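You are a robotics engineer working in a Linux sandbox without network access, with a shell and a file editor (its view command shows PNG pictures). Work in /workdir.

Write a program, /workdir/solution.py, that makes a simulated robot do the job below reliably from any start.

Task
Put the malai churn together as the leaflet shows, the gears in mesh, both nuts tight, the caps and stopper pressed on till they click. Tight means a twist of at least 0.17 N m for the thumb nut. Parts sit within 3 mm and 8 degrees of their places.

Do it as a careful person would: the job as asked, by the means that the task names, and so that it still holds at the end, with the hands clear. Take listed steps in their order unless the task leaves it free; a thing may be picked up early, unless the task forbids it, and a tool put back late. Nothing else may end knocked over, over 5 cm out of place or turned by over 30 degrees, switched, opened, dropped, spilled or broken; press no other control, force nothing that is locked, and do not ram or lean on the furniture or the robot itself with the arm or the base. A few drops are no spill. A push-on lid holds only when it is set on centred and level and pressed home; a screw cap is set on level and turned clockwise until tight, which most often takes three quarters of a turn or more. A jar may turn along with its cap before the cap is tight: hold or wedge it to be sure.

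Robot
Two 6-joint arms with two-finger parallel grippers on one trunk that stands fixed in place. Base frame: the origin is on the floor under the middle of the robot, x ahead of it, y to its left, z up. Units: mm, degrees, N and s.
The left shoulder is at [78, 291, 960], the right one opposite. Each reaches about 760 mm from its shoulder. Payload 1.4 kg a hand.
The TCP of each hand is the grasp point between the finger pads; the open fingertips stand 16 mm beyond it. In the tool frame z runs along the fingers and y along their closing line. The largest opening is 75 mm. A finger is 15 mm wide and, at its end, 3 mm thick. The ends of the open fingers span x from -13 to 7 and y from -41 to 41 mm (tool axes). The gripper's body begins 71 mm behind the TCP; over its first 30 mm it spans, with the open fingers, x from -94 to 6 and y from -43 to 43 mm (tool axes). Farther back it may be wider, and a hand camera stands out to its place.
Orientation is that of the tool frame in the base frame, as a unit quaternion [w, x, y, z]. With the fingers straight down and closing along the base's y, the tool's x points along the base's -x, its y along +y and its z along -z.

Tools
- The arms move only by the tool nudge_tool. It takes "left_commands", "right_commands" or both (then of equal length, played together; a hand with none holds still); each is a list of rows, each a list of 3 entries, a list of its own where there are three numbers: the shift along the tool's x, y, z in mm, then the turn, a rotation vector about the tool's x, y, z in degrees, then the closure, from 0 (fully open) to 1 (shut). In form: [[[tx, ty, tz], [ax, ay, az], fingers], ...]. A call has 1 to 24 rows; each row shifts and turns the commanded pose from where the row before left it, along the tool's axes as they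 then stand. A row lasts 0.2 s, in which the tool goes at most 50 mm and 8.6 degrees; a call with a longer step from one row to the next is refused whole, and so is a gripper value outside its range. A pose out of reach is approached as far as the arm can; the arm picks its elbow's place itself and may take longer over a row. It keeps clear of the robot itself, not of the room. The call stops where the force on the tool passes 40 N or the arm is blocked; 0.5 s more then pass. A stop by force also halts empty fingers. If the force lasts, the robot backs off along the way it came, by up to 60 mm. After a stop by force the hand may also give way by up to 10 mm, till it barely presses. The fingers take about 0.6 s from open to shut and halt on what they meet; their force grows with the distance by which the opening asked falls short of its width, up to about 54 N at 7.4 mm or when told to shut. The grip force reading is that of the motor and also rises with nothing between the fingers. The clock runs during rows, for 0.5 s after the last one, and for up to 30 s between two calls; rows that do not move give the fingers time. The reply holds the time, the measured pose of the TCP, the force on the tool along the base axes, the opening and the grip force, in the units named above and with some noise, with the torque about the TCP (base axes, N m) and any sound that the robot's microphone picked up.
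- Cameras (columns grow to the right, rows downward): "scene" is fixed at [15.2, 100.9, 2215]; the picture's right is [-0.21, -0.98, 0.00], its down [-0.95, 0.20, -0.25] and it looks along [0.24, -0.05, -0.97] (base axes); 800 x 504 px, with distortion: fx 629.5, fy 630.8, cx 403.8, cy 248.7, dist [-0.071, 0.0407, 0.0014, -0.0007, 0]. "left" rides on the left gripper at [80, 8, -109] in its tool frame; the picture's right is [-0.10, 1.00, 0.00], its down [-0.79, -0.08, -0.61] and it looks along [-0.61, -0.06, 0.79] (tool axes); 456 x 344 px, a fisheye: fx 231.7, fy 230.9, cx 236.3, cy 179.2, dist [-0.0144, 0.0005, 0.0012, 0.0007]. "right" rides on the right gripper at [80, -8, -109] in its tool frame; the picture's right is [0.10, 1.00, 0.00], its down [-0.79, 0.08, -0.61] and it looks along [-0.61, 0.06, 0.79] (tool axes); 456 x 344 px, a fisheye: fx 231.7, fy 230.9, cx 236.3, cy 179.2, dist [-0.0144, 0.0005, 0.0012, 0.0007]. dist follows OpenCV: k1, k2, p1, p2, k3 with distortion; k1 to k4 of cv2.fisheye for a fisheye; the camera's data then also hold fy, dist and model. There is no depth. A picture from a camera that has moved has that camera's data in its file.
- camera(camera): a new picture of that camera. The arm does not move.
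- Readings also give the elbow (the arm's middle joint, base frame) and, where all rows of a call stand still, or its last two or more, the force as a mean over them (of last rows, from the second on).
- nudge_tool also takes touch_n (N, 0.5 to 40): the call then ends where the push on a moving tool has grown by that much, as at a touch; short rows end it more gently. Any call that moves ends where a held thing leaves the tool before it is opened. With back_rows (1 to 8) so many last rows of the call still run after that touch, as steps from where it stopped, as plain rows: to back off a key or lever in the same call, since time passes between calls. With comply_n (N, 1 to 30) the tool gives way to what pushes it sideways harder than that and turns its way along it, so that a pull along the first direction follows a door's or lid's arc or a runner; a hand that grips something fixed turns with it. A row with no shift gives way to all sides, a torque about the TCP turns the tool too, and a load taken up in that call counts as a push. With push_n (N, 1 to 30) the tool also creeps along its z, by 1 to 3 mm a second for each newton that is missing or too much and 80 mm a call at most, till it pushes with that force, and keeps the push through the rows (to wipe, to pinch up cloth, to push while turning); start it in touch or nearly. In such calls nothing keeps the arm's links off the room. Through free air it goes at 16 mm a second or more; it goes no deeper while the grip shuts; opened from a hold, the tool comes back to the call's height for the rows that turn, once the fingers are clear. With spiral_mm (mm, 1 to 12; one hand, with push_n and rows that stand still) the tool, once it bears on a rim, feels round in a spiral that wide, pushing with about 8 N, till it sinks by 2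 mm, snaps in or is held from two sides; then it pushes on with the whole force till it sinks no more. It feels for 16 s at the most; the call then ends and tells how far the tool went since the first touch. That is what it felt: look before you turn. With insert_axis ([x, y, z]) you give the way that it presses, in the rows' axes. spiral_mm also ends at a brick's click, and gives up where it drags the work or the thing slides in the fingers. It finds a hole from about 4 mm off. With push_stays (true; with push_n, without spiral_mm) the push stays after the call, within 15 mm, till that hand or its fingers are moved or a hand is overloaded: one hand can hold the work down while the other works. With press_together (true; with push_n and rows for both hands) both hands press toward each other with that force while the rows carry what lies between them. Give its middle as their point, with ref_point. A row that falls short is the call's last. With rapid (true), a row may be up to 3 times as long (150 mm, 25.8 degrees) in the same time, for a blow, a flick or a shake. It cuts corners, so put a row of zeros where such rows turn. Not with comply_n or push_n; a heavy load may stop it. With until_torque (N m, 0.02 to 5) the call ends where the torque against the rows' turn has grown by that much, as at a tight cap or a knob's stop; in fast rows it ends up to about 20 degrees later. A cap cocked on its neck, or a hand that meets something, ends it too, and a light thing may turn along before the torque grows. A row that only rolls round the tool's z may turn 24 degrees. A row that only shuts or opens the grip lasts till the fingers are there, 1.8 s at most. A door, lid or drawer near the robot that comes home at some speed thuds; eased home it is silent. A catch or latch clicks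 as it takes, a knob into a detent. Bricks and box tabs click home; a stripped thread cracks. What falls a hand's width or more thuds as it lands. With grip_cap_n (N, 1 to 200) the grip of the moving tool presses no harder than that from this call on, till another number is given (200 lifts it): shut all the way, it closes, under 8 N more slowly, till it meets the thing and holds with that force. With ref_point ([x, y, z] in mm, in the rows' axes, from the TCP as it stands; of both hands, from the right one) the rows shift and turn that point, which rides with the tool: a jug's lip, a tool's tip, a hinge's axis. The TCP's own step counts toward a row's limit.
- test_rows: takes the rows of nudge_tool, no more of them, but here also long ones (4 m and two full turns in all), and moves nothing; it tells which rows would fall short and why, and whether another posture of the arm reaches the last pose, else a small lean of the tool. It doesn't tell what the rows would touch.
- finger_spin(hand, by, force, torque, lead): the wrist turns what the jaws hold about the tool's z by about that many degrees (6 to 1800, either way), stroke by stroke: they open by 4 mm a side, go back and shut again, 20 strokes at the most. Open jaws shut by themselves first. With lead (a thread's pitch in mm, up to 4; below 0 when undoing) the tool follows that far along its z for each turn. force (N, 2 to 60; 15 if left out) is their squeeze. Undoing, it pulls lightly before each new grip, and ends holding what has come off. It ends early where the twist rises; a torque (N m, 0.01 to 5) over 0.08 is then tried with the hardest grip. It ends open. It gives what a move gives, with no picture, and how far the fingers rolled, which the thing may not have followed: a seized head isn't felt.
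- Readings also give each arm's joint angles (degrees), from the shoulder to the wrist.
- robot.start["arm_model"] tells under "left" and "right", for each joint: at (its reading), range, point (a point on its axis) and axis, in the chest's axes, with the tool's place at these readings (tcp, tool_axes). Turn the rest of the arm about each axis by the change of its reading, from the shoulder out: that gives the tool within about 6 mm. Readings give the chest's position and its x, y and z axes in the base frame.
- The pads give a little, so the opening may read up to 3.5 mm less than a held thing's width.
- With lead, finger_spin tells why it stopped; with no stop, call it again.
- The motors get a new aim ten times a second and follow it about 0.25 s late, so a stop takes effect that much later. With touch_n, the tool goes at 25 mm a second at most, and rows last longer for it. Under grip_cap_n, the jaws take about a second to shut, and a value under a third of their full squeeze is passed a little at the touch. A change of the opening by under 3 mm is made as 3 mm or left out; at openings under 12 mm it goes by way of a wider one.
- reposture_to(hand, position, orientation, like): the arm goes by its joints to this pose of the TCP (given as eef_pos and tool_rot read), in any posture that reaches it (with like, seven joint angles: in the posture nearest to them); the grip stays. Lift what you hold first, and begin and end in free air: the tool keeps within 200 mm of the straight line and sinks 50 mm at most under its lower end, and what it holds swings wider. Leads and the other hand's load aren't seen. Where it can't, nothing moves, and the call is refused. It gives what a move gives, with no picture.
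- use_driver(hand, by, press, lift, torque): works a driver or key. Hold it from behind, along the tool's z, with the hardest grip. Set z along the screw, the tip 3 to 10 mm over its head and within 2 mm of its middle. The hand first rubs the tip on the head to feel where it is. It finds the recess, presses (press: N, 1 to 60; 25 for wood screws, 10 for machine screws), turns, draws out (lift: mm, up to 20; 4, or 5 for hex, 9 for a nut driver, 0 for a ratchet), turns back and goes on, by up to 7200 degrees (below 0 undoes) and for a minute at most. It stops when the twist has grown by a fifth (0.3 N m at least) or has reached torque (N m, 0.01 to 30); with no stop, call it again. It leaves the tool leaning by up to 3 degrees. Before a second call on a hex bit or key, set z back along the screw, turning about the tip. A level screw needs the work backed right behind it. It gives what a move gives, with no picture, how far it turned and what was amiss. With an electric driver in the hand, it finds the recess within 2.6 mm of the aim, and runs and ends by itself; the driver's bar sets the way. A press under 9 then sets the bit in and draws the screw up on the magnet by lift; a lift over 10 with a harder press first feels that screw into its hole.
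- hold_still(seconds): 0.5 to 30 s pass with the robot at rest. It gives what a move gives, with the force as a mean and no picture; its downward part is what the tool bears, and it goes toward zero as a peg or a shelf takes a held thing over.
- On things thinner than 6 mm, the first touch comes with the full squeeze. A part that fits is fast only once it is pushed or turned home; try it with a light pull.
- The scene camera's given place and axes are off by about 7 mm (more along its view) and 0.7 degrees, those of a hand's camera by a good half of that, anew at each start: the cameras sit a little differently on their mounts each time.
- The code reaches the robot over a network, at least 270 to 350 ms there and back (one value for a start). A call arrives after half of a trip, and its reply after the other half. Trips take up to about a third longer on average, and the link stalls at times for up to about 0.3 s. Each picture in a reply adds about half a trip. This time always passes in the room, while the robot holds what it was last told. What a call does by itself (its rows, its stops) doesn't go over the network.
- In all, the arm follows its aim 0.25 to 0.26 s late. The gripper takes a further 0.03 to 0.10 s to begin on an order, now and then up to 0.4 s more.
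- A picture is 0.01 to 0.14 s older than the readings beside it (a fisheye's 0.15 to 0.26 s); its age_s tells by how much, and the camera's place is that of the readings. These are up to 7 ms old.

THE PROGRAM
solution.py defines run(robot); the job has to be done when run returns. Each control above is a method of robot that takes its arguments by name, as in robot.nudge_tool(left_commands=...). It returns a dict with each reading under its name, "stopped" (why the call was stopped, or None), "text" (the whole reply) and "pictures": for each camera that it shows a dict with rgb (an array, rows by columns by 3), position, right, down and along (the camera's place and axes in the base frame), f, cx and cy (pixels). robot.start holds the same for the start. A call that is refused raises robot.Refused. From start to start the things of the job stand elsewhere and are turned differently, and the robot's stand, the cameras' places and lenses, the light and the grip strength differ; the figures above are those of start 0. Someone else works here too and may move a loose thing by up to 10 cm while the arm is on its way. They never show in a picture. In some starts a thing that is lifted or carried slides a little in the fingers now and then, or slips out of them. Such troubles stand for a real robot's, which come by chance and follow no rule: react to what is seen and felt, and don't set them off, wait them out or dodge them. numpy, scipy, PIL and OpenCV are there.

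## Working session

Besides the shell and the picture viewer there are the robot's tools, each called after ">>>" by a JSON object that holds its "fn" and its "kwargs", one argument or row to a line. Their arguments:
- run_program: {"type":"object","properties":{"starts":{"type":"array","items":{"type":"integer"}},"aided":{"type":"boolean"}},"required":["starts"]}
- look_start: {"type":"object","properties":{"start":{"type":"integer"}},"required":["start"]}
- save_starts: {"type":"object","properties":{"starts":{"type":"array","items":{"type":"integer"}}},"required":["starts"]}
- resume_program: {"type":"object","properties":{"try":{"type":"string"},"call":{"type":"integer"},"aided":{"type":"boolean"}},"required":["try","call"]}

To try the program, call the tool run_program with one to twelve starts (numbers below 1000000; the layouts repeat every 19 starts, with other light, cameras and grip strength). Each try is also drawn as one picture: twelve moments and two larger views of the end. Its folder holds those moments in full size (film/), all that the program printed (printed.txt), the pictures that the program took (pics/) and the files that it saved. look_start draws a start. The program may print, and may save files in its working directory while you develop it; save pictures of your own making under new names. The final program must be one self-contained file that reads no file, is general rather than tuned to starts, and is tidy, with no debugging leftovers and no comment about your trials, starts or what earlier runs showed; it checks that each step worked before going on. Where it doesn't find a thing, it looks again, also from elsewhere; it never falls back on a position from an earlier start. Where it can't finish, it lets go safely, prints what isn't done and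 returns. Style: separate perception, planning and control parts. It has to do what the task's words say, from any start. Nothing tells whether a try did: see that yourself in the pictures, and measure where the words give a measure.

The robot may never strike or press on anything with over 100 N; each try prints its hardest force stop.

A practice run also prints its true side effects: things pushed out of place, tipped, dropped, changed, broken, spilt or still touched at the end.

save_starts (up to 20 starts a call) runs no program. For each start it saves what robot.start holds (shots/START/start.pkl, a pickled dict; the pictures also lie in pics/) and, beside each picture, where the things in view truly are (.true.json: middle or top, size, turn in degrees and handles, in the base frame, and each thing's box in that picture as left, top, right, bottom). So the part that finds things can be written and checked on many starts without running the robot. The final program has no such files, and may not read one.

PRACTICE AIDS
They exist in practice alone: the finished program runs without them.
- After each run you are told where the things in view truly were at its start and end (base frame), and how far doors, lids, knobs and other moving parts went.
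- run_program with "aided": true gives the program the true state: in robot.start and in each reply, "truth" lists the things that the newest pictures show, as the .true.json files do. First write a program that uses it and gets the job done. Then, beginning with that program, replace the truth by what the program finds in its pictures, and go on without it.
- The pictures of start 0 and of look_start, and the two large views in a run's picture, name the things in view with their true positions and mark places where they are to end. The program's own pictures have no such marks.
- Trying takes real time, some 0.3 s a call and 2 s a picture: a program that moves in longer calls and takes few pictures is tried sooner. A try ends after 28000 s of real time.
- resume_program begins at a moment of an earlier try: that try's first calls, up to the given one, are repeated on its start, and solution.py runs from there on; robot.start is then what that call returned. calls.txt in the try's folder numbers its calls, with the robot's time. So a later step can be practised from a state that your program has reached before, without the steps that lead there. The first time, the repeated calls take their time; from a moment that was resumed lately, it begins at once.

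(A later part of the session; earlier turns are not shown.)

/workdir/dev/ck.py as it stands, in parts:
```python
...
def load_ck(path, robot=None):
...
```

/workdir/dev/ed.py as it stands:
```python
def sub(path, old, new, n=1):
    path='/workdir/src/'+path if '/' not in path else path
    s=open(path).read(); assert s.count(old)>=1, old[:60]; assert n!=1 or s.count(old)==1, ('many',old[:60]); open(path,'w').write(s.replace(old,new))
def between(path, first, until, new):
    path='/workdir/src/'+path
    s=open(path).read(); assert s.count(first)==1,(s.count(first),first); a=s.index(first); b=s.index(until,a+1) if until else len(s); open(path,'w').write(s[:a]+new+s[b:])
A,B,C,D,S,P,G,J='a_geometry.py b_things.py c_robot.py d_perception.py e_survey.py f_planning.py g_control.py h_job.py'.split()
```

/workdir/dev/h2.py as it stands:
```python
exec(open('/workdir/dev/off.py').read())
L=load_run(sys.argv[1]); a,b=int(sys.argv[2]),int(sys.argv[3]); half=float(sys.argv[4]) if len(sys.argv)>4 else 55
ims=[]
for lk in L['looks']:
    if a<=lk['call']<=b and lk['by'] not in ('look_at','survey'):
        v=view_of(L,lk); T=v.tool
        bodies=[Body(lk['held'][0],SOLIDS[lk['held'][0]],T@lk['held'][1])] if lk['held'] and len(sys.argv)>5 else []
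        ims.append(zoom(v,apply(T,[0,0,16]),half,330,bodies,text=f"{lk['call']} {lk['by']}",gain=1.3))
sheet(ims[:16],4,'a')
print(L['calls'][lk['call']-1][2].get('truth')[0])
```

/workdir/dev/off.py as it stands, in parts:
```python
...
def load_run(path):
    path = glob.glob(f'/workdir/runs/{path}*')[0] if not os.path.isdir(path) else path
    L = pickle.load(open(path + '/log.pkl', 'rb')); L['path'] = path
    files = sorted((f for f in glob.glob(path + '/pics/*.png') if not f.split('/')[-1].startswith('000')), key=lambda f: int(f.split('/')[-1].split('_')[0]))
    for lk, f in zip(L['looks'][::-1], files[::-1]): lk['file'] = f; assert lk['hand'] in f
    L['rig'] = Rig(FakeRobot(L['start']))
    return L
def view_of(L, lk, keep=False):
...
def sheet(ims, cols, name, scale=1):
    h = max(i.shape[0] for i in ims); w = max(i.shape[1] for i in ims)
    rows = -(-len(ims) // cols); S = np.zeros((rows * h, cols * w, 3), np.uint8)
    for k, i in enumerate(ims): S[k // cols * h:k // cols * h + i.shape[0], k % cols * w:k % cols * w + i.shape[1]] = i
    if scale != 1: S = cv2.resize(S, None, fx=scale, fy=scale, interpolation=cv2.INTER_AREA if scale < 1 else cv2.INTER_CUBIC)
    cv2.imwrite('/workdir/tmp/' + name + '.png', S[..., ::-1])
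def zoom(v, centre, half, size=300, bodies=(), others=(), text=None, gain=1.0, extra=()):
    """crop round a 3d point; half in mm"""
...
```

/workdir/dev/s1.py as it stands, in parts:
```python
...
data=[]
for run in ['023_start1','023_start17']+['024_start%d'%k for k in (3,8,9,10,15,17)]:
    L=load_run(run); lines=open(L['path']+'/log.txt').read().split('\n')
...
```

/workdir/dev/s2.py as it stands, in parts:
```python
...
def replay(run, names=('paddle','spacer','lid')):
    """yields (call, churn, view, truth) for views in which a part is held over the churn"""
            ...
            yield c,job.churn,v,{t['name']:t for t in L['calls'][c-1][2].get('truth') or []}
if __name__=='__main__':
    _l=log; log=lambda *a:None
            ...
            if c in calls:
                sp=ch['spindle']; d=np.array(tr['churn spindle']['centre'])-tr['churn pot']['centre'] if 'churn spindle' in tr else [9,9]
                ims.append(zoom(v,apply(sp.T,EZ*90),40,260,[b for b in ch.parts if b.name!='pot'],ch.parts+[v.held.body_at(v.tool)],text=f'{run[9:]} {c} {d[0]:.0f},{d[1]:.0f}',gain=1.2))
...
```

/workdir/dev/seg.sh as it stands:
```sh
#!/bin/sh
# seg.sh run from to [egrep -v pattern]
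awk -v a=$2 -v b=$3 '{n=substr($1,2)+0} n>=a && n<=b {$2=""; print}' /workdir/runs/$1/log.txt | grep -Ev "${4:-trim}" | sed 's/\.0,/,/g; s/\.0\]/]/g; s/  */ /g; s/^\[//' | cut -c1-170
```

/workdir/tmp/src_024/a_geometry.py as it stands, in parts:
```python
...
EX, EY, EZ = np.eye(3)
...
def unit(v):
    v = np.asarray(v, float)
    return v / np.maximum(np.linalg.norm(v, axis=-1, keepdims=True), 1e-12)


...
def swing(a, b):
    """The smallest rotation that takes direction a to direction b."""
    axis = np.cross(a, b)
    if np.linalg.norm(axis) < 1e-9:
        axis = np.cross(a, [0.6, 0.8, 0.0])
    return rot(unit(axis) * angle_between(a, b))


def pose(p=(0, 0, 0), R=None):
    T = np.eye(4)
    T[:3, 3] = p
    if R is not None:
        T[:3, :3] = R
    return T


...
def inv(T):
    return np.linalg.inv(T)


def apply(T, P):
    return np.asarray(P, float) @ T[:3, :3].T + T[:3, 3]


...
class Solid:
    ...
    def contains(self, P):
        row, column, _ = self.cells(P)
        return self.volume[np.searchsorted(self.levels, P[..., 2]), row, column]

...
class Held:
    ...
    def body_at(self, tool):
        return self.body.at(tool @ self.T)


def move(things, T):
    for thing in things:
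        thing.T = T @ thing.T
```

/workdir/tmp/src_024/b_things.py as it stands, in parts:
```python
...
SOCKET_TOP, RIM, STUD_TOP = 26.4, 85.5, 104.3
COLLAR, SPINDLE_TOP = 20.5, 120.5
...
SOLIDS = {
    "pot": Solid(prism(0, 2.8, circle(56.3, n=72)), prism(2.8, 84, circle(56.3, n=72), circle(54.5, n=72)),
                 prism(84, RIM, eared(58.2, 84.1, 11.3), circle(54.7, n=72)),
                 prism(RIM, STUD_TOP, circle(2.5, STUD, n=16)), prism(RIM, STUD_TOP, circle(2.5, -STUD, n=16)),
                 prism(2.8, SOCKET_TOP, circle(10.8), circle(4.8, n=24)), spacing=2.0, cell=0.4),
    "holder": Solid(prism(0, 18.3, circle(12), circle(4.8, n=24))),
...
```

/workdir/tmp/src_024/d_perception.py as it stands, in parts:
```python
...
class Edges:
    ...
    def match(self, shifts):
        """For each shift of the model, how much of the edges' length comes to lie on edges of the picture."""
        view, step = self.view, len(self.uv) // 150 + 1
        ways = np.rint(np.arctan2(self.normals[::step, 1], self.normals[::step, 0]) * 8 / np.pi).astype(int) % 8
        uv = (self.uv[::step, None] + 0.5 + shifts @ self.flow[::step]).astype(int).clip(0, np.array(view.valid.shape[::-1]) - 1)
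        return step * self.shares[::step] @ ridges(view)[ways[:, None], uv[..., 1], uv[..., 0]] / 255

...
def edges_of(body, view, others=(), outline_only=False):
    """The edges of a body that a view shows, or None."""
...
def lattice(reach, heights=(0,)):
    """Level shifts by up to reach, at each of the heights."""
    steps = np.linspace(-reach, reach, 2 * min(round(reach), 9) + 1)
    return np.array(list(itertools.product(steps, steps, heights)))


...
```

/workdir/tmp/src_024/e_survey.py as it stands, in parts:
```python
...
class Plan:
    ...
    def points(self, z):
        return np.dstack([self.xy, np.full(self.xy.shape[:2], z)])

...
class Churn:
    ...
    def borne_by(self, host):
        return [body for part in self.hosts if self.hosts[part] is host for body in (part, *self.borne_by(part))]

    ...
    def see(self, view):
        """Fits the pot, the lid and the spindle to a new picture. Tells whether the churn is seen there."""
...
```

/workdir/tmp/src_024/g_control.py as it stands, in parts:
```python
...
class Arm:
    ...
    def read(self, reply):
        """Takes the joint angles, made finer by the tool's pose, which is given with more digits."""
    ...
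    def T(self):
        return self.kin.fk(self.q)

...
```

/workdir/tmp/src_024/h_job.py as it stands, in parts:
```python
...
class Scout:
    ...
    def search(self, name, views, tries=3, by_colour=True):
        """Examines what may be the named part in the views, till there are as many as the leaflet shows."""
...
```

```bash
cd /workdir && grep -n -A3 "^def unit" src/a_geometry.py; cat > /tmp/c.py <<'EOF'
exec(open('/workdir/dev/off.py').read())
print({k:(int(s.exposed.sum()),int((s.exposed&s.sharp).sum())) for k,s in SOLIDS.items()})
EOF
python3 /tmp/c.py; cat > /tmp/e1.py <<'EOF'
exec(open('/workdir/dev/ed.py').read())
between(A,"        self.sharp = (self.n1 * self.n2).sum(1) < 0.85","        level = np.abs(self.tangents",'''        cosines = (self.n1 * self.n2).sum(1)
        self.sharp = cosines < 0.85
        probe = lambda way: self.contains(self.points + 2 * self.cell * way)
        over_face = lambda own, other: own + unit(own * cosines[:, None] - other)
        corner, beside, below = map(probe, (self.n1 + self.n2, over_face(self.n1, self.n2), over_face(self.n2, self.n1)))
''')
EOF
python3 /tmp/e1.py; python3 /tmp/c.py; cat dev/u4.py
```

```text
25:def unit(v):
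26-    v = np.asarray(v, float)
27-    return v / np.maximum(np.linalg.norm(v, axis=-1, keepdims=True), 1e-12)
28-
{'pot': (8394, 1280), 'holder': (1092, 192), 'spindle': (1062, 510), 'paddle': (990, 480), 'spacer': (648, 144), 'lid': (1853, 869), 'ring': (432, 216), 'bush': (1080, 288), 'stopper': (684, 216), 'nut': (1224, 288), 'crank': (2871, 1279), 'gear': (880, 468), 'spindle cap': (1044, 180), 'axle cap': (1044, 180)}
{'pot': (8394, 1280), 'holder': (1092, 192), 'spindle': (1218, 666), 'paddle': (990, 480), 'spacer': (648, 144), 'lid': (1853, 869), 'ring': (432, 216), 'bush': (1080, 288), 'stopper': (684, 216), 'nut': (1224, 288), 'crank': (2943, 1351), 'gear': (880, 468), 'spindle cap': (1044, 180), 'axle cap': (1044, 180)}
# re-run all examines of logged runs with the present recogniser
exec(open('/workdir/dev/off.py').read())
import re
def log(*a): pass
only=os.environ.get('ONLY','').split(',') if os.environ.get('ONLY') else None
for r in sys.argv[1:]:
    L=load_run(r); f=sorted(glob.glob(L['path']+'/ck_*.pkl'),key=lambda f:int(f.split('_')[-1][:-4]))[0]
    job=load_ck(f); W=job.world; W.parts=W.parts[:3]
    for a,b in zip(L['rig'].arms,job.rig.arms): a.white=b.white; a.kin.errors=b.kin.errors
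    for line in open(L['path']+'/log.txt'):
        m=re.match(r"\[(\d+) \d+s\] examine (.*?) \[(.*?)\] (\S+) \('(.*?)', 'tilt (\d+)'.*TRUE \[(.*?)\] yaw \S+ tilt (\d+).*\) \[(.*)\]",line)
        if not m or only and m[2] not in only: continue
        c=int(m[1]); n=len(m[9].split(',')); V=[view_of(L,l,True) for l in [l for l in L['looks'] if l['call']<=c][-n:]]
        spot=np.array([*map(float,m[3].split()),755]); t=np.array(eval(m[7])); t0=time.time()
        names=next((p for p in LOOKALIKES if m[2] in p),[m[2]]); res=sorted((recognise(k,spot,V,W) for k in names),key=lambda x:-x[0]); s,b=res[0]
        print(r,c,'%-11s'%m[2],'was',m[4],m[5][:5],m[6],'now %.2f'%s,b.name[:5],'tilt %.0f true %s'%(tilt(b.T),m[8]),'err',(b.middle-t).round(1),'hol %.2f'%hollowness(b,V),['%.2f'%x[0] for x in res[1:]],'%.1fs'%(time.time()-t0),flush=True)
```

```bash
cd /workdir && cat > dev/s3.py <<'EOF'
exec(open('/workdir/dev/s2.py').read().split("if __name__")[0])
log=lambda *a:None
def scores(ch,views,riders):
    pot,sp=ch['pot'],ch['spindle']
    up=pose(apply(pot.T,EZ*(SOCKET_TOP-COLLAR)),swing(sp.T[:3,2],pot.T[:3,2])@sp.T[:3,:3])
    group=[sp]+ch.borne_by(sp); move(group,up@inv(sp.T))
    shifts=lattice(8); shifts=shifts[np.linalg.norm(shifts,axis=1)<8.1]
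    tot=np.zeros(len(shifts)); n=10
    for v in views:
        cargo=[v.held.body_at(v.tool)] if v.held else []
        for b in (group if riders else [sp]):
            e=edges_of(b,v,[o for o in ch.parts if o is not b]+cargo)
            if e is None: continue
            w=(e.points[:,2]-up[2,3]-10)/110; e.flow=e.flow*w[:,None,None]; e.shares=e.shares*w; tot+=e.match(shifts); n+=e.shares.sum()
    return shifts,tot/n,n
for run in ['023_start1','023_start17']+['024_start%d'%k for k in (3,8,9,10,15,17)]:
    print(run); last=-9
    for c,ch,v,tr in replay(run,('paddle','spacer')):
        if c>480: break
        first=c-last>6; last=c
        ch.see(v)
        if not first or 'churn spindle' not in tr: continue
        d=(np.array(tr['churn spindle']['centre'])-tr['churn pot']['centre'])[:2]*2.2; o=''
        for riders in (0,1):
            sh,s,n=scores(ch,[v],riders); k=np.argmax(s); k0=np.argmin(np.linalg.norm(sh,axis=1))
            o+=f' | {sh[k][:2]} {s[k]:.2f} up {s[k0]:.2f} n{n:.0f}'
        print(' ',c,d,tr['churn spindle']['tilt'],o)
EOF
python3 dev/s3.py | sed 's/  */ /g'
```

```text
023_start1
 207 [0. 0.] 0 | [-3. 4.] 0.19 up 0.17 n40 | [-3. 4.] 0.19 up 0.17 n40
 289 [ 0. -2.2] 0 | [ 0. -1.] 0.18 up 0.16 n86 | [ 0. -1.] 0.22 up 0.21 n115
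 317 [-2.2 2.2] 2 | [-4. 3.] 0.15 up 0.10 n70 | [-4. 3.] 0.21 up 0.17 n111
 337 [ 0. -2.2] 0 | [ 0. -1.] 0.18 up 0.15 n80 | [ 0. -1.] 0.22 up 0.20 n121
023_start17
 223 [0. 0.] 0 | [6. 0.] 0.24 up 0.21 n44 | [6. 0.] 0.24 up 0.21 n44
 258 [-2.2 2.2] 3 | [-3. 4.] 0.14 up 0.11 n70 | [-3. 4.] 0.17 up 0.14 n94
 269 [-2.2 2.2] 3 | [-5. 5.] 0.20 up 0.17 n47 | [-3. 3.] 0.22 up 0.20 n73
024_start3
 224 [0. 2.2] 0 | [6. 5.] 0.15 up 0.13 n54 | [6. 5.] 0.15 up 0.13 n54
 252 [0. 0.] 0 | [0. 0.] 0.20 up 0.20 n74 | [ 0. -1.] 0.25 up 0.24 n104
 316 [-2.2 6.6] 3 | [ 7. -2.] 0.14 up 0.05 n39 | [-4. 5.] 0.18 up 0.11 n70
 337 [-6.6 -2.2] 3 | [ 7. -2.] 0.11 up 0.07 n42 | [-5. -3.] 0.17 up 0.14 n73
 358 [-4.4 -2.2] 3 | [ 7. -1.] 0.13 up 0.07 n41 | [ 7. -1.] 0.14 up 0.12 n72
 401 [-4.4 -2.2] 3 | [-5. -4.] 0.14 up 0.06 n68 | [-5. -4.] 0.16 up 0.10 n106
 419 [-4.4 -4.4] 3 | [-3. -4.] 0.12 up 0.08 n68 | [-3. -4.] 0.15 up 0.11 n106
 435 [-2.2 -4.4] 3 | [-1. -5.] 0.10 up 0.04 n67 | [-1. -5.] 0.14 up 0.09 n105
024_start8
 212 [0. 0.] 0 | [-1. 0.] 0.22 up 0.21 n66 | [-1. 0.] 0.22 up 0.21 n66
 264 [0. 0.] 0 | [ 1. -4.] 0.16 up 0.16 n73 | [ 1. -4.] 0.22 up 0.22 n103
 292 [0. 0.] 0 | [ 1. -1.] 0.13 up 0.12 n61 | [ 1. -1.] 0.19 up 0.18 n99
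024_start9
 284 [0. 0.] 0 | [0. 0.] 0.23 up 0.23 n76 | [0. 0.] 0.23 up 0.23 n76
 315 [2.2 0. ] 0 | [0. 0.] 0.17 up 0.17 n75 | [0. 0.] 0.22 up 0.22 n105
 325 [2.2 0. ] 0 | [5. 6.] 0.19 up 0.15 n50 | [1. 0.] 0.25 up 0.24 n83
 346 [0. 0.] 0 | [ 0. -1.] 0.16 up 0.15 n62 | [ 1. -1.] 0.21 up 0.20 n99
024_start10
 235 [0. 0.] 0 | [0. 6.] 0.17 up 0.12 n40 | [0. 6.] 0.17 up 0.12 n40
 253 [0. 0.] 0 | [8. 1.] 0.22 up 0.12 n33 | [8. 1.] 0.22 up 0.12 n33
 307 [0. 0.] 0 | [0. 1.] 0.14 up 0.12 n67 | [0. 1.] 0.21 up 0.20 n97
 368 [2.2 2.2] 1 | [ 7. -4.] 0.14 up 0.12 n44 | [7. 2.] 0.17 up 0.16 n78
024_start15
 215 [0. 0.] 0 | [ 7. -1.] 0.18 up 0.15 n42 | [ 7. -1.] 0.18 up 0.15 n42
 252 [ 0. -2.2] 0 | [0. 0.] 0.18 up 0.18 n83 | [0. 0.] 0.21 up 0.21 n102
 277 [ 0. -2.2] 0 | [ 1. -1.] 0.18 up 0.18 n67 | [ 1. -1.] 0.21 up 0.20 n105
024_start17
 209 [-2.2 0. ] 0 | [-6. 5.] 0.22 up 0.18 n35 | [-6. 5.] 0.22 up 0.18 n35
 238 [0. 0.] 0 | [ 0. -1.] 0.17 up 0.17 n71 | [ 0. -1.] 0.20 up 0.20 n94
 290 [-4.4 4.4] 3 | [-5. 3.] 0.18 up 0.11 n68 | [-5. 3.] 0.21 up 0.15 n106
 311 [-6.6 2.2] 3 | [-7. 1.] 0.14 up 0.07 n66 | [-7. 1.] 0.18 up 0.13 n102
 328 [-6.6 2.2] 3 | [-7. 0.] 0.14 up 0.06 n65 | [-7. 0.] 0.17 up 0.12 n101
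 373 [-6.6 0. ] 3 | [-7. -1.] 0.13 up 0.06 n67 | [-6. -1.] 0.17 up 0.13 n103
 392 [-6.6 0. ] 3 | [-7. -1.] 0.12 up 0.07 n64 | [-7. -1.] 0.17 up 0.13 n100
 408 [-6.6 0. ] 3 | [-6. -1.] 0.13 up 0.08 n57 | [-6. -1.] 0.17 up 0.14 n93
 455 [-6.6 0. ] 3 | [-6. 0.] 0.09 up 0.05 n60 | [-6. 0.] 0.16 up 0.12 n96
 473 [-6.6 0. ] 3 | [-4. 4.] 0.13 up 0.08 n58 | [-4. 3.] 0.18 up 0.14 n94
```

```bash
cd /workdir && cat > dev/s4.py <<'EOF'
exec(open('/workdir/dev/s3.py').read().split("for run in")[0])
ims=[]
for run in ['023_start1','023_start17']+['024_start%d'%k for k in (3,8,9,10,15,17)]:
    L=load_run(run); lines=open(L['path']+'/log.txt').read().split('\n'); print(run)
    cks=[int(m[1]) for l in lines for m in [re.search(r'=====.*ck_(\d+) ',l)] if m]
    for l in lines:
        m=re.match(r'\[(\d+) \d+s\] PLACED (spindle|paddle|spacer|lid|ring) (?!cap)',l)
        if not m: continue
        c=int(m[1]); k=[n for n in cks if n>=c]
        if not k: continue
        ch=load_ck(f"{L['path']}/ck_{k[0]}.pkl").churn; ch.views=[]
        v=view_of(L,next(lk for lk in L['looks'] if lk['call']==c)); ch.see(v); tr={t['name']:t for t in L['calls'][c-1][2]['truth']}
        if 'churn spindle' not in tr: continue
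        d=(np.array(tr['churn spindle']['centre'])-tr['churn pot']['centre'])[:2]*2.2; o=''
        for riders in (0,1):
            sh,s,n=scores(ch,[v],riders); k=np.argmax(s); k0=np.argmin(np.linalg.norm(sh,axis=1))
            o+=f' | {sh[k][:2]} {s[k]*n:.1f} gain {(s[k]-s[k0])*n:.1f} n{n:.0f}'
        print(' ',c,m[2],d,tr['churn spindle']['tilt'],o)
        if tr['churn spindle']['tilt']>1 or np.linalg.norm(sh[k])>2.5: ims.append(zoom(v,apply(ch['spindle'].T,EZ*90),36,260,[ch['spindle']],ch.parts,text=f'{run[9:]} {c} {d[0]:.0f},{d[1]:.0f}',gain=1.2))
sheet(ims[:10],5,'a')
EOF
python3 dev/s4.py | sed 's/  */ /g'
```

```text
023_start1
 193 spindle [0. 0.] 0 | [-1. 0.] 10.9 gain 0.5 n56 | [-1. 0.] 10.9 gain 0.5 n56
 224 paddle [ 0. -2.2] 0 | [-1. -1.] 12.0 gain 1.4 n68 | [ 0. -1.] 18.7 gain 1.3 n93
 300 spacer [-2.2 2.2] 2 | [-3. 3.] 14.2 gain 4.1 n84 | [-3. 3.] 26.5 gain 5.0 n126
 350 paddle [0. 0.] 0 | [1. 0.] 10.4 gain 0.8 n76 | [0. 1.] 39.6 gain 2.3 n164
 440 lid [0. 0.] 0 | [-1. 1.] 6.2 gain 1.2 n49 | [-1. 1.] 6.6 gain 1.2 n52
 503 ring [0. 0.] 0 | [-7. -1.] 1.0 gain 0.3 n20 | [-7. -1.] 1.0 gain 0.3 n21
023_start17
 207 spindle [0. 0.] 0 | [-7. 4.] 9.6 gain 0.4 n54 | [-7. 4.] 9.6 gain 0.4 n54
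 245 paddle [-2.2 2.2] 3 | [-3. 4.] 13.5 gain 3.9 n67 | [-3. 4.] 20.4 gain 4.1 n90
 288 spacer [-2.2 2.2] 2 | [-3. 4.] 8.2 gain 4.0 n69 | [-3. 4.] 17.4 gain 4.7 n103
024_start3
 186 spindle [0. 2.2] 0 | [0. 0.] 14.4 gain 0.0 n65 | [0. 0.] 14.4 gain 0.0 n65
 239 paddle [0. 0.] 0 | [-3. 1.] 11.1 gain 0.1 n70 | [0. 0.] 18.1 gain 0.0 n96
 266 spacer [-2.2 6.6] 3 | [-3. 5.] 14.1 gain 8.4 n73 | [-3. 5.] 29.1 gain 9.7 n114
 497 paddle [0. 0.] 0 | [0. 0.] 8.0 gain 0.0 n64 | [-1. 1.] 32.3 gain 0.0 n147
 526 lid [0. 0.] 0 | [0. 0.] 9.3 gain 0.0 n70 | [0. 0.] 9.3 gain 0.0 n73
 551 ring [0. 0.] 0 | [1. 1.] 10.5 gain 0.0 n68 | [1. 1.] 10.7 gain 0.0 n69
024_start8
 198 spindle [0. 0.] 0 | [-2. 0.] 9.4 gain 0.7 n55 | [-2. 0.] 9.4 gain 0.7 n55
 226 paddle [0. 0.] 0 | [ 0. -1.] 11.5 gain 0.6 n60 | [ 0. -1.] 19.7 gain 0.7 n88
 277 spacer [0. 0.] 0 | [0. 0.] 9.8 gain 0.0 n72 | [0. 0.] 23.2 gain 0.0 n114
 307 paddle [0. 0.] 0 | [ 0. -1.] 7.3 gain 0.1 n58 | [0. 0.] 33.2 gain 0.0 n142
 338 lid [0. 0.] 0 | [1. 0.] 10.5 gain 0.5 n71 | [1. 0.] 10.5 gain 0.5 n74
 368 ring [0. 0.] 0 | [1. 0.] 10.9 gain 2.0 n67 | [1. 0.] 11.1 gain 2.0 n69
024_start9
 272 spindle [0. 0.] 0 | [-1. 0.] 13.1 gain 1.2 n65 | [-1. 0.] 13.1 gain 1.2 n65
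 300 paddle [2.2 0. ] 0 | [-1. 0.] 13.3 gain 0.1 n69 | [-1. 0.] 20.7 gain 0.2 n96
 333 spacer [0. 0.] 0 | [0. 0.] 12.0 gain 0.0 n72 | [0. 0.] 26.6 gain 0.0 n114
 360 paddle [0. 0.] 0 | [ 0. -1.] 8.5 gain 1.5 n58 | [0. 0.] 32.9 gain 0.0 n143
 485 lid [0. 0.] 0 | [1. 8.] 3.5 gain 0.0 n37 | [0. 0.] 3.5 gain 0.0 n38
 515 ring [0. 0.] 0 | [1. 2.] 6.7 gain 1.9 n69 | [1. 2.] 7.0 gain 1.9 n71
024_start10
 195 spindle [0. 0.] 0 | [ 0. -1.] 13.1 gain 1.5 n65 | [ 0. -1.] 13.1 gain 1.5 n65
 265 paddle [0. 0.] 0 | [-1. 1.] 14.2 gain 2.2 n66 | [-1. 1.] 19.9 gain 2.1 n88
 321 spacer [2.2 2.2] 1 | [0. 2.] 12.3 gain 2.5 n71 | [0. 2.] 26.9 gain 1.9 n113
 379 paddle [2.2 0. ] 0 | [ 0. -1.] 6.1 gain 1.0 n65 | [ 0. -1.] 26.0 gain 2.5 n144
 596 lid [0. 0.] 0 | [0. 1.] 6.5 gain 0.1 n60 | [0. 1.] 6.7 gain 0.0 n62
 623 ring [0. 0.] 0 | [1. 1.] 13.7 gain 2.7 n80 | [1. 1.] 14.0 gain 2.8 n83
024_start15
 196 spindle [0. 0.] 0 | [-1. 1.] 13.6 gain 1.3 n64 | [-1. 1.] 13.6 gain 1.3 n64
 233 paddle [ 0. -2.2] 0 | [-1. 0.] 12.1 gain 0.9 n68 | [-1. 0.] 17.2 gain 0.9 n90
 263 spacer [ 0. -2.2] 0 | [0. 0.] 15.2 gain 0.0 n83 | [0. 0.] 25.4 gain 0.0 n117
 292 paddle [0. 0.] 0 | [0. 0.] 7.0 gain 0.0 n63 | [0. 0.] 32.3 gain 0.0 n147
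 331 lid [0. 0.] 0 | [ 1. -1.] 8.3 gain 2.1 n62 | [ 1. -1.] 8.4 gain 2.1 n64
 359 ring [0. 0.] 0 | [2. 1.] 6.0 gain 2.2 n67 | [2. 1.] 6.2 gain 2.2 n68
024_start17
 192 spindle [-2.2 0. ] 0 | [ 1. -2.] 9.8 gain 0.7 n54 | [ 1. -2.] 9.8 gain 0.7 n54
 224 paddle [0. 0.] 0 | [ 0. -1.] 9.1 gain 0.8 n66 | [ 0. -1.] 15.5 gain 0.8 n88
 251 spacer [-4.4 4.4] 3 | [-5. 3.] 11.2 gain 5.4 n70 | [-5. 3.] 20.8 gain 6.5 n103
```

View /workdir/tmp/a.png

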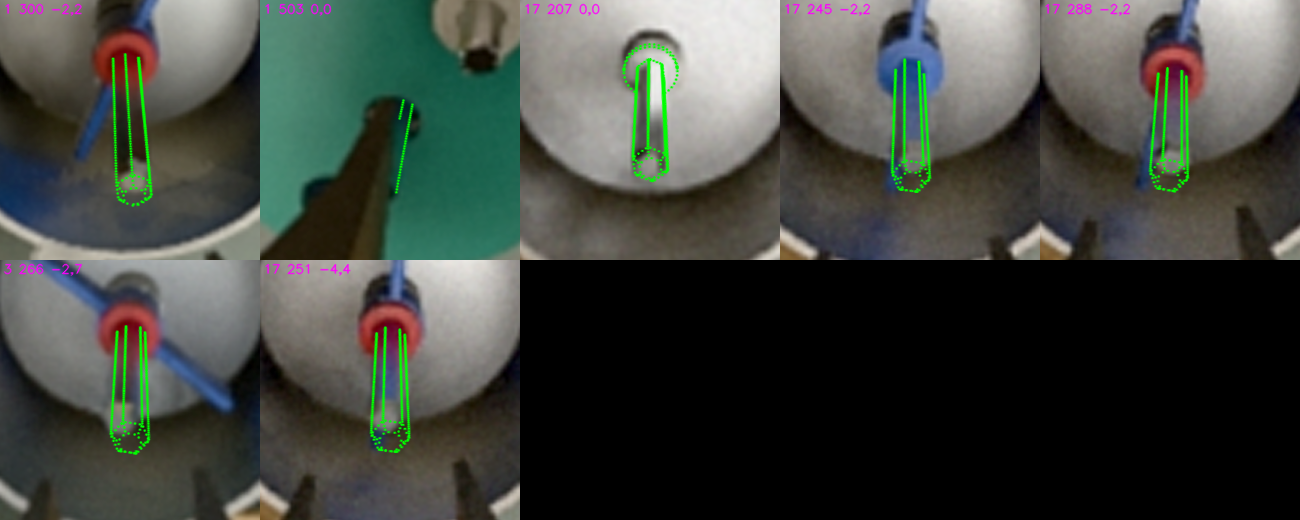

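```bash
cd /workdir && dev/seg.sh 024_start10 379 460 "trim|spindle yaw|regained" | cut -c1-135;  python3 dev/h2.py 024_start10 392 455 100 1 >/dev/null; grep -n -A4 '"lid": Solid' src/b_things.py
```

```text
379 pot 0.70 [ 0.4 0.3 -0.18 -0.19 -0.08 0.1 ] [325.8 10.14 740.02]
379 CHECK paddle 1 0.62 0.61 [-0.25 1.45] [-0.39 -0.47 1.39 -0.94 0.65 1.42] TRUE [327, 13, 806] yaw -166 tilt 180 err [-0.3 -1.4 0.1]
379 PLACED paddle TRUE [327, 13, 806] yaw -166 tilt 180 err [-0.3 -1.4 0.1]
379 ===== lid ck_379 rss 284 wall 582
379 MOUNT left score 17.2 lean 0
383 confirm lid borne 0.75 alike 0.89 [0. 0.15 0.11 0.04 0.02 0.02] TRUE [395, 245, 769] yaw -63 tilt 0 err [-0.2 -1.2 0.3]
384 at [-0.37 -0.51 4.15 0.07 0.04 -0.06] lean 0 left [ 7. 45. 88. 48. 95. 5.]
389 closed [-0.24 -0.28 0.13 0.17 0.09 -0.1 ] 9.1 9.8
390 taken 0.78 [-0.64 -0.15 -0.38 -0.11 -0.07 -0.1 ] off grip [-0.83 -0.22 0.11 0.08 -0.14 -0.12] TRUE [395, 245, 769] yaw -63 tilt 0 e
393 held 0.68 [-0.02 0.02 0.15 0.11 -0.04 0.02] TRUE [327, 14, 911] yaw -44 tilt 1 err [ 0.5 -0.2 0.1]
393 pot 0.73 [ 0.34 2.11 -0.96 0.9 -0.43 -0.3 ] [326.14 12.24 739.06]
396 held 0.69 [-0.01 0.02 0.03 -0.06 -0.03 -0.02] TRUE [326, 14, 889] yaw -44 tilt 0 err [ 0.2 -2.1 0.9]
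396 pot 0.54 [ 0.27 -0.59 -0.01 0.3 -0.01 -1.76] [326.41 11.66 739.05]
396 hover gap 5.8 miss [ 1.99 -2.23] turn [ 0.42 -0.31 -1.9 ]
400 held 0.67 [ 0. 0.03 0.03 -0.09 0.01 0.02] TRUE [328, 11, 889] yaw -46 tilt 1 err [ 0.1 -1.4 1. ]
400 pot 0.57 [ 0.01 -0.53 0.49 -0.29 -0.02 0.62] [326.42 11.13 739.54]
400 hover gap 5.4 miss [-0.22 0.75] turn [1.26 0.34 0.57]
402 held 0.68 [0. 0.02 0.02 0.01 0. 0.01] TRUE [327, 12, 889] yaw -45 tilt 1 err [ 1.1 -1.8 0.7]
402 pot 0.67 [ 0.17 0.18 -0.33 0.04 0.09 0.86] [326.59 11.3 739.21]
402 hover gap 5.4 miss [0.4 0.08] turn [0.91 0.42 0.98]
404 held 0.67 [-0. 0. 0. -0.06 -0. -0. ] TRUE [328, 12, 889] yaw -44 tilt 0 err [ 0.3 -1.9 0.6]
404 pot 0.62 [-0.18 -0.01 0.15 0.01 0.02 0.03] [326.41 11.3 739.37]
404 hover gap 5.2 miss [0.15 0.01] turn [ 0.55 0.33 -0.05]
405 dip to 7.6 of 5.0 [-4.5 2.4 -0.5]
408 held 0.68 [ 0.01 0.01 -0.02 -0.01 0.04 0.04] TRUE [326, 13, 868] yaw -44 tilt 0 err [ 0.6 -2.1 0.7]
408 pot sought 0.30 0.09 [-6.18 -6.74 -0.29 -0.06 -0.09 -7.34]
408 pot 0.30 [ 0.41 0.25 0.55 -0.1 -0.21 0.4 ] [326.82 11.54 739.92]
408 hover gap 5.8 miss [ 1.8 -0.48] turn [-0.01 -0.45 0.22]
415 held 0.66 [-0.01 0.03 -0.03 -0.05 -0.03 -0. ] TRUE [327, 12, 868] yaw -44 tilt 0 err [ 1. -1.7 0.5]
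415 pot sought 0.40 0.31 [-1.87 -2.73 -0.6 0.05 0.1 -2.49]
415 pot 0.40 [ 1.81 2.26 -0.1 0.11 -0.01 1.69] [328.62 13.81 739.82]
415 hover gap 5.8 miss [2.06 2.18] turn [0.05 0.03 1.9 ]
423 held 0.67 [ 0.01 0.01 0.03 -0. -0.08 0.01] TRUE [329, 13, 867] yaw -42 tilt 1 err [ 0.5 -1.1 0.4]
423 pot 0.51 [-0.27 -0.62 0.06 -0.17 -0.05 -0.1 ] [328.35 13.19 739.89]
423 hover gap 4.6 miss [-0.18 0.08] turn [-1.44 0.35 -0.12]
424 dip to -2.1 of 5.0 [-3.3 4.7 2.7]
425 dip to -1.4 of 5.0 [-5.1 6. 4. ]
426 dip to -1.2 of 5.0 [-5.5 6.4 3.7]
427 dip to -1.3 of 5.0 [-5.7 6.6 5.4]
429 wiggled to -1.1 of 5.0 [-4.8 5.5 6.7]
430 wiggled to -0.9 of 5.0 [-0.1 1.1 6.9]
435 held 0.70 [-0.11 -0.33 -0.24 0.24 0.16 -0.39] TRUE [328, 14, 912] yaw -42 tilt 0 err [ 0.7 -1.6 0.9]
435 pot sought 0.32 0.30 [-7.3 -0.66 0.12 0.1 0.33 -4.57]
435 pot 0.32 [ 1.49 0.27 -0.71 -0.03 0.01 1.69] [329.84 13.46 739.18]
438 held 0.70 [ 0.01 0.02 -0.01 -0.08 0. 0.01] TRUE [328, 15, 890] yaw -41 tilt 0 err [ 1.3 -0.7 1.3]
438 pot sought 0.43 0.21 [-8.69 0.03 0.3 0.3 0.29 -6.8 ]
438 pot 0.43 [-2.06 -1.07 0.21 0.23 0.14 -2.61] [327.78 12.39 739.39]
438 hover gap 6.9 miss [-0.84 -4.68] turn [ 0.27 -0.05 -2.56]
446 held 0.70 [-0.01 0.07 0.07 -0.11 -0.06 0.02] TRUE [327, 11, 891] yaw -43 tilt 2 err [ 0.6 -0.9 1.4]
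446 pot 0.71 [-0.29 -0.57 0.9 -0.21 -0.18 -0.33] [327.5 11.81 740.29]
446 hover gap 7.1 miss [-0.7 0.72] turn [ 2.03 -0.29 -0.25]
447 dip to 5.4 of 5.0 [-3.3 2.5 -0.6]
450 held 0.69 [ 0. -0. -0.03 -0.06 -0. 0.03] TRUE [327, 14, 869] yaw -43 tilt 0 err [ 0.6 -1.8 0.5]
450 pot sought 0.23 0.10 [-8.05 5.78 -1.63 0.29 0.13 -9.8 ]
450 POT UNSEEN 0.23
450 hover gap 6.3 miss [ 1.4 -1.46] turn [ 0.08 -0.25 -0.12]
452 held 0.67 [ 0.01 0.03 -0.02 0.03 0.03 0.02] TRUE [328, 13, 869] yaw -43 tilt 0 err [ 0.7 -1.9 0.6]
452 pot sought 0.44 0.22 [-1.26 -2.9 -0.51 0.08 -0.11 -2.35]
452 pot 0.44 [ 2.86 3.06 -0.66 0.15 -0.1 2.6 ] [330.35 14.87 739.63]
452 hover gap 7.0 miss [3.09 2.48] turn [ 0.61 -0.12 2.51]
460 held 0.66 [-0.01 -0.01 0.08 -0.06 -0.03 -0. ] TRUE [331, 13, 867] yaw -41 tilt 1 err [ 0.8 -1. 1. ]
460 pot sought 0.40 0.63 [-2.97 -3.42 0.49 -0.26 0.02 -3.2 ]
460 pot 0.63 [-2.97 -3.42 0.49 -0.26 0.02 -3.2 ] [327.38 11.46 740.12]
460 hover gap 5.0 miss [-3.61 -1.46] turn [-0.98 0.48 -3.05]
46:    "lid": Solid(prism(0, LID_TOP, eared(59.3, 86.4, 13.1, True), circle(3.7, STUD, n=16), circle(3.7, -STUD, n=16),
47-                       circle(8.4), circle(10.4, 0, FILLER)), prism(LID_TOP, BOSS_TOP, circle(9.1, 0, AXLE)),
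48-                 *pin(BOSS_TOP, 35.3, AXLE_TOP, 4.9, 3.8, y=AXLE), spacing=2.0, cell=0.4),
49-    "ring": Solid(prism(0, 4, circle(11.35), circle(5.55))),
50-    "bush": Solid(prism(0, 6.2, circle(8), circle(5.55)), prism(6.2, 13.9, circle(11.8), circle(5.55))),
```

View /workdir/tmp/a.png

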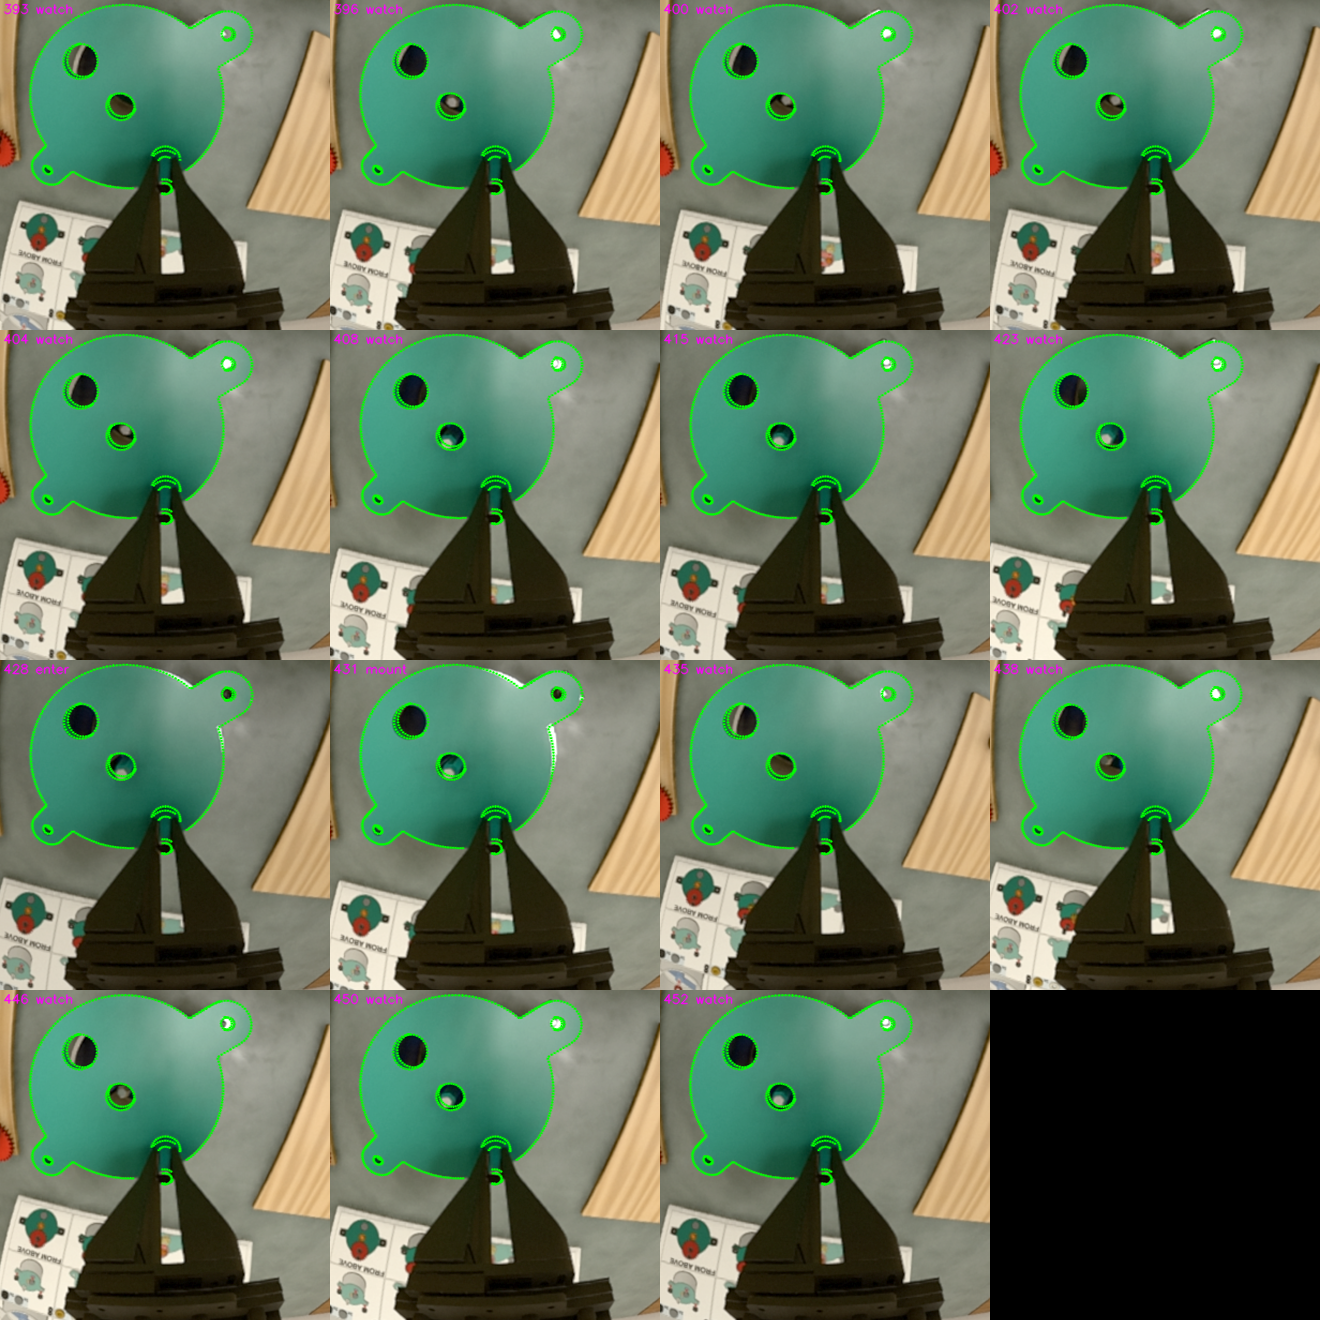

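```bash
cd /workdir && dev/seg.sh 024_start3 995 1040 "trim|spindle yaw|regained| lid " | cut -c1-135; echo; dev/seg.sh 024_start15 700 722 "trim|spindle yaw|regained| lid " | cut -c1-135; grep -h "WRUNG 0.[2-9]\|SCREWED" runs/024*/log.txt | cut -c1-90
```

```text
1000 shut [-0.34 -0.47 -1.29] 23.5 TRUE [404, 16, 838] yaw -20 tilt 0 err [-0.6 0.3 1. ]
1001 wring 0.10 turned -0.0 felt 0.22 23.5 [-0.16 0.27 -0.42]
1002 wring 0.10 turned 0.0 felt 0.19 23.5 [-0.32 0.32 -0.49]
1003 wring 0.15 turned 0.2 felt 0.28 23.5 [-0.77 0.68 -0.44]
1004 wring 0.15 turned 0.4 felt 0.29 23.5 [-1.17 0.31 -0.55]
1005 wring 0.20 turned 1.3 felt 0.27 23.5 [-2.3 -0.31 -0.61]
1006 wring 0.20 turned 3.1 felt 0.24 23.5 [-3.66 -0.62 -0.39]
1007 wring 0.25 turned 5.0 felt 0.19 23.5 [-5.1 -0.65 -0.69]
1008 wring 0.25 turned 7.5 felt 0.20 23.5 [-6.67 -0.43 -0.5 ]
1009 wring 0.30 turned 9.9 felt 0.26 23.5 [-8.6 -0.45 -0.71]
1010 wring 0.30 turned 12.9 felt 0.22 23.5 [-10.78 -0.24 -0.58]
1011 wring 0.35 turned 16.3 felt 0.32 23.5 [-13.05 0.39 -0.52]
1012 wring 0.35 turned 19.9 felt 0.23 23.5 [-15.45 0.85 -0.42]
1013 wring 0.40 turned 24.0 felt 0.28 23.5 [-18.15 2.05 -0.07]
1014 wring 0.40 turned 28.5 felt 0.32 23.5 [-21.08 3.25 0.09]
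1014 WRUNG 0.30 over 0.10, turned 33, height -0.0
1017 pot sought 0.09 0.10 [ -3.18 -14.62 -0.07 -0.07 0.36 -16.2 ]
1017 POT UNSEEN 0.09
1029 shut [-15.28 3.69 -0.53] 24.0 TRUE [381, 20, 838] yaw -51 tilt 0 err [ 14.5 -13.4 1. ]
1030 wring 0.10 turned -0.0 felt 0.23 24.0 [-0.47 0.87 -0.29]
1031 wring 0.10 turned -0.1 felt 0.26 24.0 [-0.49 0.89 -0.32]
1032 wring 0.15 turned 0.2 felt 0.30 24.0 [-1.38 1.34 -0.25]
1033 wring 0.15 turned 1.0 felt 0.32 24.0 [-1.37 1.21 -0.34]
1034 wring 0.20 turned 1.4 felt 0.39 24.0 [-1.5 1.11 -0.23]
1034 WRUNG 0.35 over 0.10, turned 2, height -0.2
1038 pot sought 0.10 0.11 [ 2.84 -7.43 0.38 0.19 0.16 -14.87]
1038 POT UNSEEN 0.10
1038 SCREWED True TRUE [380, 20, 838] yaw -54 tilt 0 err [ 15.5 -13.4 1. ]
1038 ===== crank ck_1038 rss 286 wall 2275
1038 RESTAGE crank tilt 15 -> 0 score 18.7 [ 405. -360. 740.] cost 0.0 graze 0.0

701 pot 0.57 [ 0.09 0.97 0.32 0.13 -0.02 0.08] [310.15 1.51 739.4 ]
702 pot 0.56 [ 0.5 -0.13 -0.02 0.04 -0.02 -0.13] [310.64 1.37 739.39]
705 shut [-0.52 0.02 -0.28] 23.9 TRUE [260, 55, 844] yaw 170 tilt 0 err [ 0. -0.4 0.3]
706 turned j6 12 drift 0.6 twist 0.09 23.8
707 turned j6 96 drift 0.8 twist 0.11 23.8
710 pot sought 0.25 0.25 [-1.14 2.3 -0.01 -0.25 -0.17 0.28]
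710 POT UNSEEN 0.25
715 shut [-0.03 0.26 0.1 ] 23.9 TRUE [260, 55, 844] yaw -27 tilt 0 err [ 0. -0.4 -0.3]
716 turned j6 11 drift 0.3 twist 0.10 23.9
717 turned j6 96 drift 0.3 twist 0.08 23.9
720 pot sought 0.31 0.25 [-1.01 1.77 -0.13 -0.32 -0.28 0.26]
720 pot 0.31 [-0.89 1.66 0.3 0.71 0.15 -0.19] [309.76 3.03 739.69]
[891 61s] WRUNG 0.39 over 0.10, turned 2, height 0.3
[895 61s] SCREWED True TRUE [377.0, -41.0, 838.0] yaw 9 tilt 0 err [-0.9 -0.4  0.7]
[1059 67s] WRUNG 0.39 over 0.11, turned 9, height 0.3
[1063 67s] SCREWED True TRUE [274.0, 64.0, 838.0] yaw 23 tilt 0 err [-1.   0.8  1. ]
[613 47s] WRUNG 0.35 over 0.08, turned 4, height 0.1
[618 47s] SCREWED True TRUE [359.0, -52.0, 838.0] yaw 82 tilt 0 err [0.8 1.1 0.7]
[836 59s] WRUNG 0.37 over 0.09, turned 12, height 0.3
[840 59s] SCREWED True TRUE [260.0, 56.0, 838.0] yaw 157 tilt 0 err [-0.3  0.9  0.2]
[812 58s] WRUNG 0.35 over 0.10, turned 2, height -0.0
[817 58s] SCREWED True TRUE [282.0, 97.0, 838.0] yaw -8 tilt 0 err [-1.5  1.4  0.3]
[1014 64s] WRUNG 0.30 over 0.10, turned 33, height -0.0
[1034 64s] WRUNG 0.35 over 0.10, turned 2, height -0.2
[1038 64s] SCREWED True TRUE [380.0, 20.0, 838.0] yaw -54 tilt 0 err [ 15.5 -13.4   1. ]
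[739 57s] WRUNG 0.36 over 0.11, turned 20, height 0.4
[743 58s] SCREWED True TRUE [371.0, -43.0, 838.0] yaw 147 tilt 0 err [-3.6  0.4  1.2]
[950 65s] WRUNG 0.36 over 0.10, turned 20, height 0.4
[954 66s] SCREWED True TRUE [243.0, 41.0, 838.0] yaw 157 tilt 0 err [-2.6  0.5  0.4]
[794 64s] WRUNG 0.36 over 0.11, turned 3, height 0.3
[798 65s] SCREWED True TRUE [410.0, -52.0, 838.0] yaw -128 tilt 0 err [-1.5 -0.5  0.8]
[962 71s] WRUNG 0.36 over 0.10, turned 10, height 0.3
[966 71s] SCREWED True TRUE [306.0, 52.0, 838.0] yaw 65 tilt 0 err [-0.6 -0.3  0. ]
```

```bash
cd /workdir && cat > dev/w1.py <<'EOF'
exec(open('/workdir/dev/off.py').read())
import re
for run in sys.argv[1:]:
  for path in sorted(glob.glob('/workdir/runs/'+run+'*')):
    L=load_run(path); seq=[]; S={s['call']+1:s for s in L['sends']}
    for l in open(path+'/log.txt'):
        m=re.match(r'\[(\d+) \d+s\]    wring (\S+) turned (\S+) felt (\S+) \S+ \[(.*)\]',l)
        if m:
            s=S[int(m[1])]; seq.append((float(m[4]),s['aims'][-1][5]-s['r1'][5],s['r1'][5]-s['r0'][5],np.hypot(*np.array(m[5].split(),float)[:2])))
        if 'WRUNG' in l:
            if max(x[0] for x in seq)>0.25: print(path[-7:],' '.join('%.2f/%.1f/%.1f/%.0f'%x for x in seq))
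            seq=[]
EOF
python3 dev/w1.py 023 024
```

```text
_start1 0.18/2.0/0.3/0 0.22/2.1/0.2/0 0.23/2.4/0.5/1 0.21/2.2/0.8/0 0.22/2.4/1.2/0 0.27/2.5/1.1/1 0.26/2.5/1.8/0 0.29/2.8/1.4/0 0.29/3.1/1.8/0 0.32/3.1/1.8/0 0.38/3.3/2.2/1
_start1 0.14/1.7/0.6/1 0.15/1.5/0.8/0 0.04/1.3/1.7/0 0.17/1.4/1.5/1 0.25/2.4/1.2/1 0.27/2.5/1.1/1 0.31/2.6/1.6/2 0.35/2.6/1.7/2 0.32/2.7/2.2/2 0.36/2.9/2.0/3 0.40/3.0/2.6/3
start10 0.18/2.1/0.2/1 0.19/2.1/0.2/1 0.30/2.5/0.5/1 0.30/2.6/0.3/1 0.39/2.9/0.7/1 0.38/3.0/0.6/1
start10 0.25/2.0/0.3/0 0.23/2.0/0.3/1 0.28/2.5/0.5/1 0.28/2.5/0.4/0 0.31/3.0/0.6/1 0.32/2.8/0.8/0 0.34/3.2/1.1/0 0.34/3.1/1.2/0 0.38/2.9/2.0/0 0.40/3.1/1.8/0
start15 0.23/1.9/0.2/0 0.20/2.0/0.2/0 0.29/2.5/0.3/1 0.28/2.4/0.4/0 0.24/2.1/1.3/2 0.36/2.8/0.7/2 0.34/2.9/1.2/2
start15 0.14/1.3/0.9/1 0.17/1.7/0.5/0 0.27/2.2/0.6/0 0.22/2.2/0.6/0 0.31/2.5/1.0/0 0.31/2.5/0.9/0 0.28/2.4/1.7/1 0.31/3.0/1.1/0 0.35/2.8/2.0/0 0.39/3.1/1.7/0
_start3 0.24/2.0/0.2/1 0.27/1.9/0.2/0 0.33/2.6/0.2/0 0.27/2.6/0.2/0 0.36/2.6/0.9/0 0.35/2.9/0.5/2
_start3 0.22/1.9/0.2/0 0.19/1.9/0.2/0 0.28/2.5/0.3/1 0.29/1.9/0.9/1 0.27/1.7/1.7/2 0.24/1.6/1.9/4 0.19/1.6/2.5/5 0.20/1.7/2.4/7 0.26/1.7/3.1/9 0.22/1.4/3.3/11 0.32/1.7/3.7/13 0.23/1.4/4.0/15 0.28/1.5/4.6/18 0.32/1.3/4.7/21
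_start3 0.23/2.0/0.2/1 0.26/1.8/0.3/1 0.30/1.9/0.9/2 0.32/2.4/0.4/2 0.39/2.8/0.6/2
_start8 0.19/1.8/0.4/1 0.19/1.6/0.6/1 0.23/2.0/0.9/1 0.22/1.9/1.0/1 0.25/2.2/1.3/2 0.24/1.9/1.6/2 0.25/2.4/1.8/2 0.25/2.5/1.7/2 0.33/2.6/2.2/2 0.34/2.8/2.0/2 0.38/2.8/2.6/3 0.35/2.6/2.8/6
_start8 0.21/1.8/0.4/0 0.20/1.8/0.4/0 0.22/2.0/0.9/0 0.24/2.0/0.8/0 0.24/2.2/1.3/1 0.21/2.4/1.1/1 0.29/2.3/1.8/1 0.28/2.4/1.8/2 0.28/2.4/2.4/2 0.32/2.6/2.2/2 0.36/2.8/2.6/3 0.37/2.8/2.7/3
_start9 0.24/2.2/0.1/0 0.23/2.1/0.2/1 0.38/2.5/0.4/0 0.33/2.4/0.5/0 0.35/2.8/0.8/1 0.38/2.8/0.8/1
_start9 0.20/2.0/0.2/0 0.23/2.1/0.2/0 0.27/2.4/0.5/1 0.20/2.5/0.4/0 0.31/2.6/0.9/0 0.31/2.7/0.8/0 0.35/2.8/1.4/1 0.34/3.1/1.1/0 0.36/3.0/1.8/0 0.36/3.1/1.8/1
```

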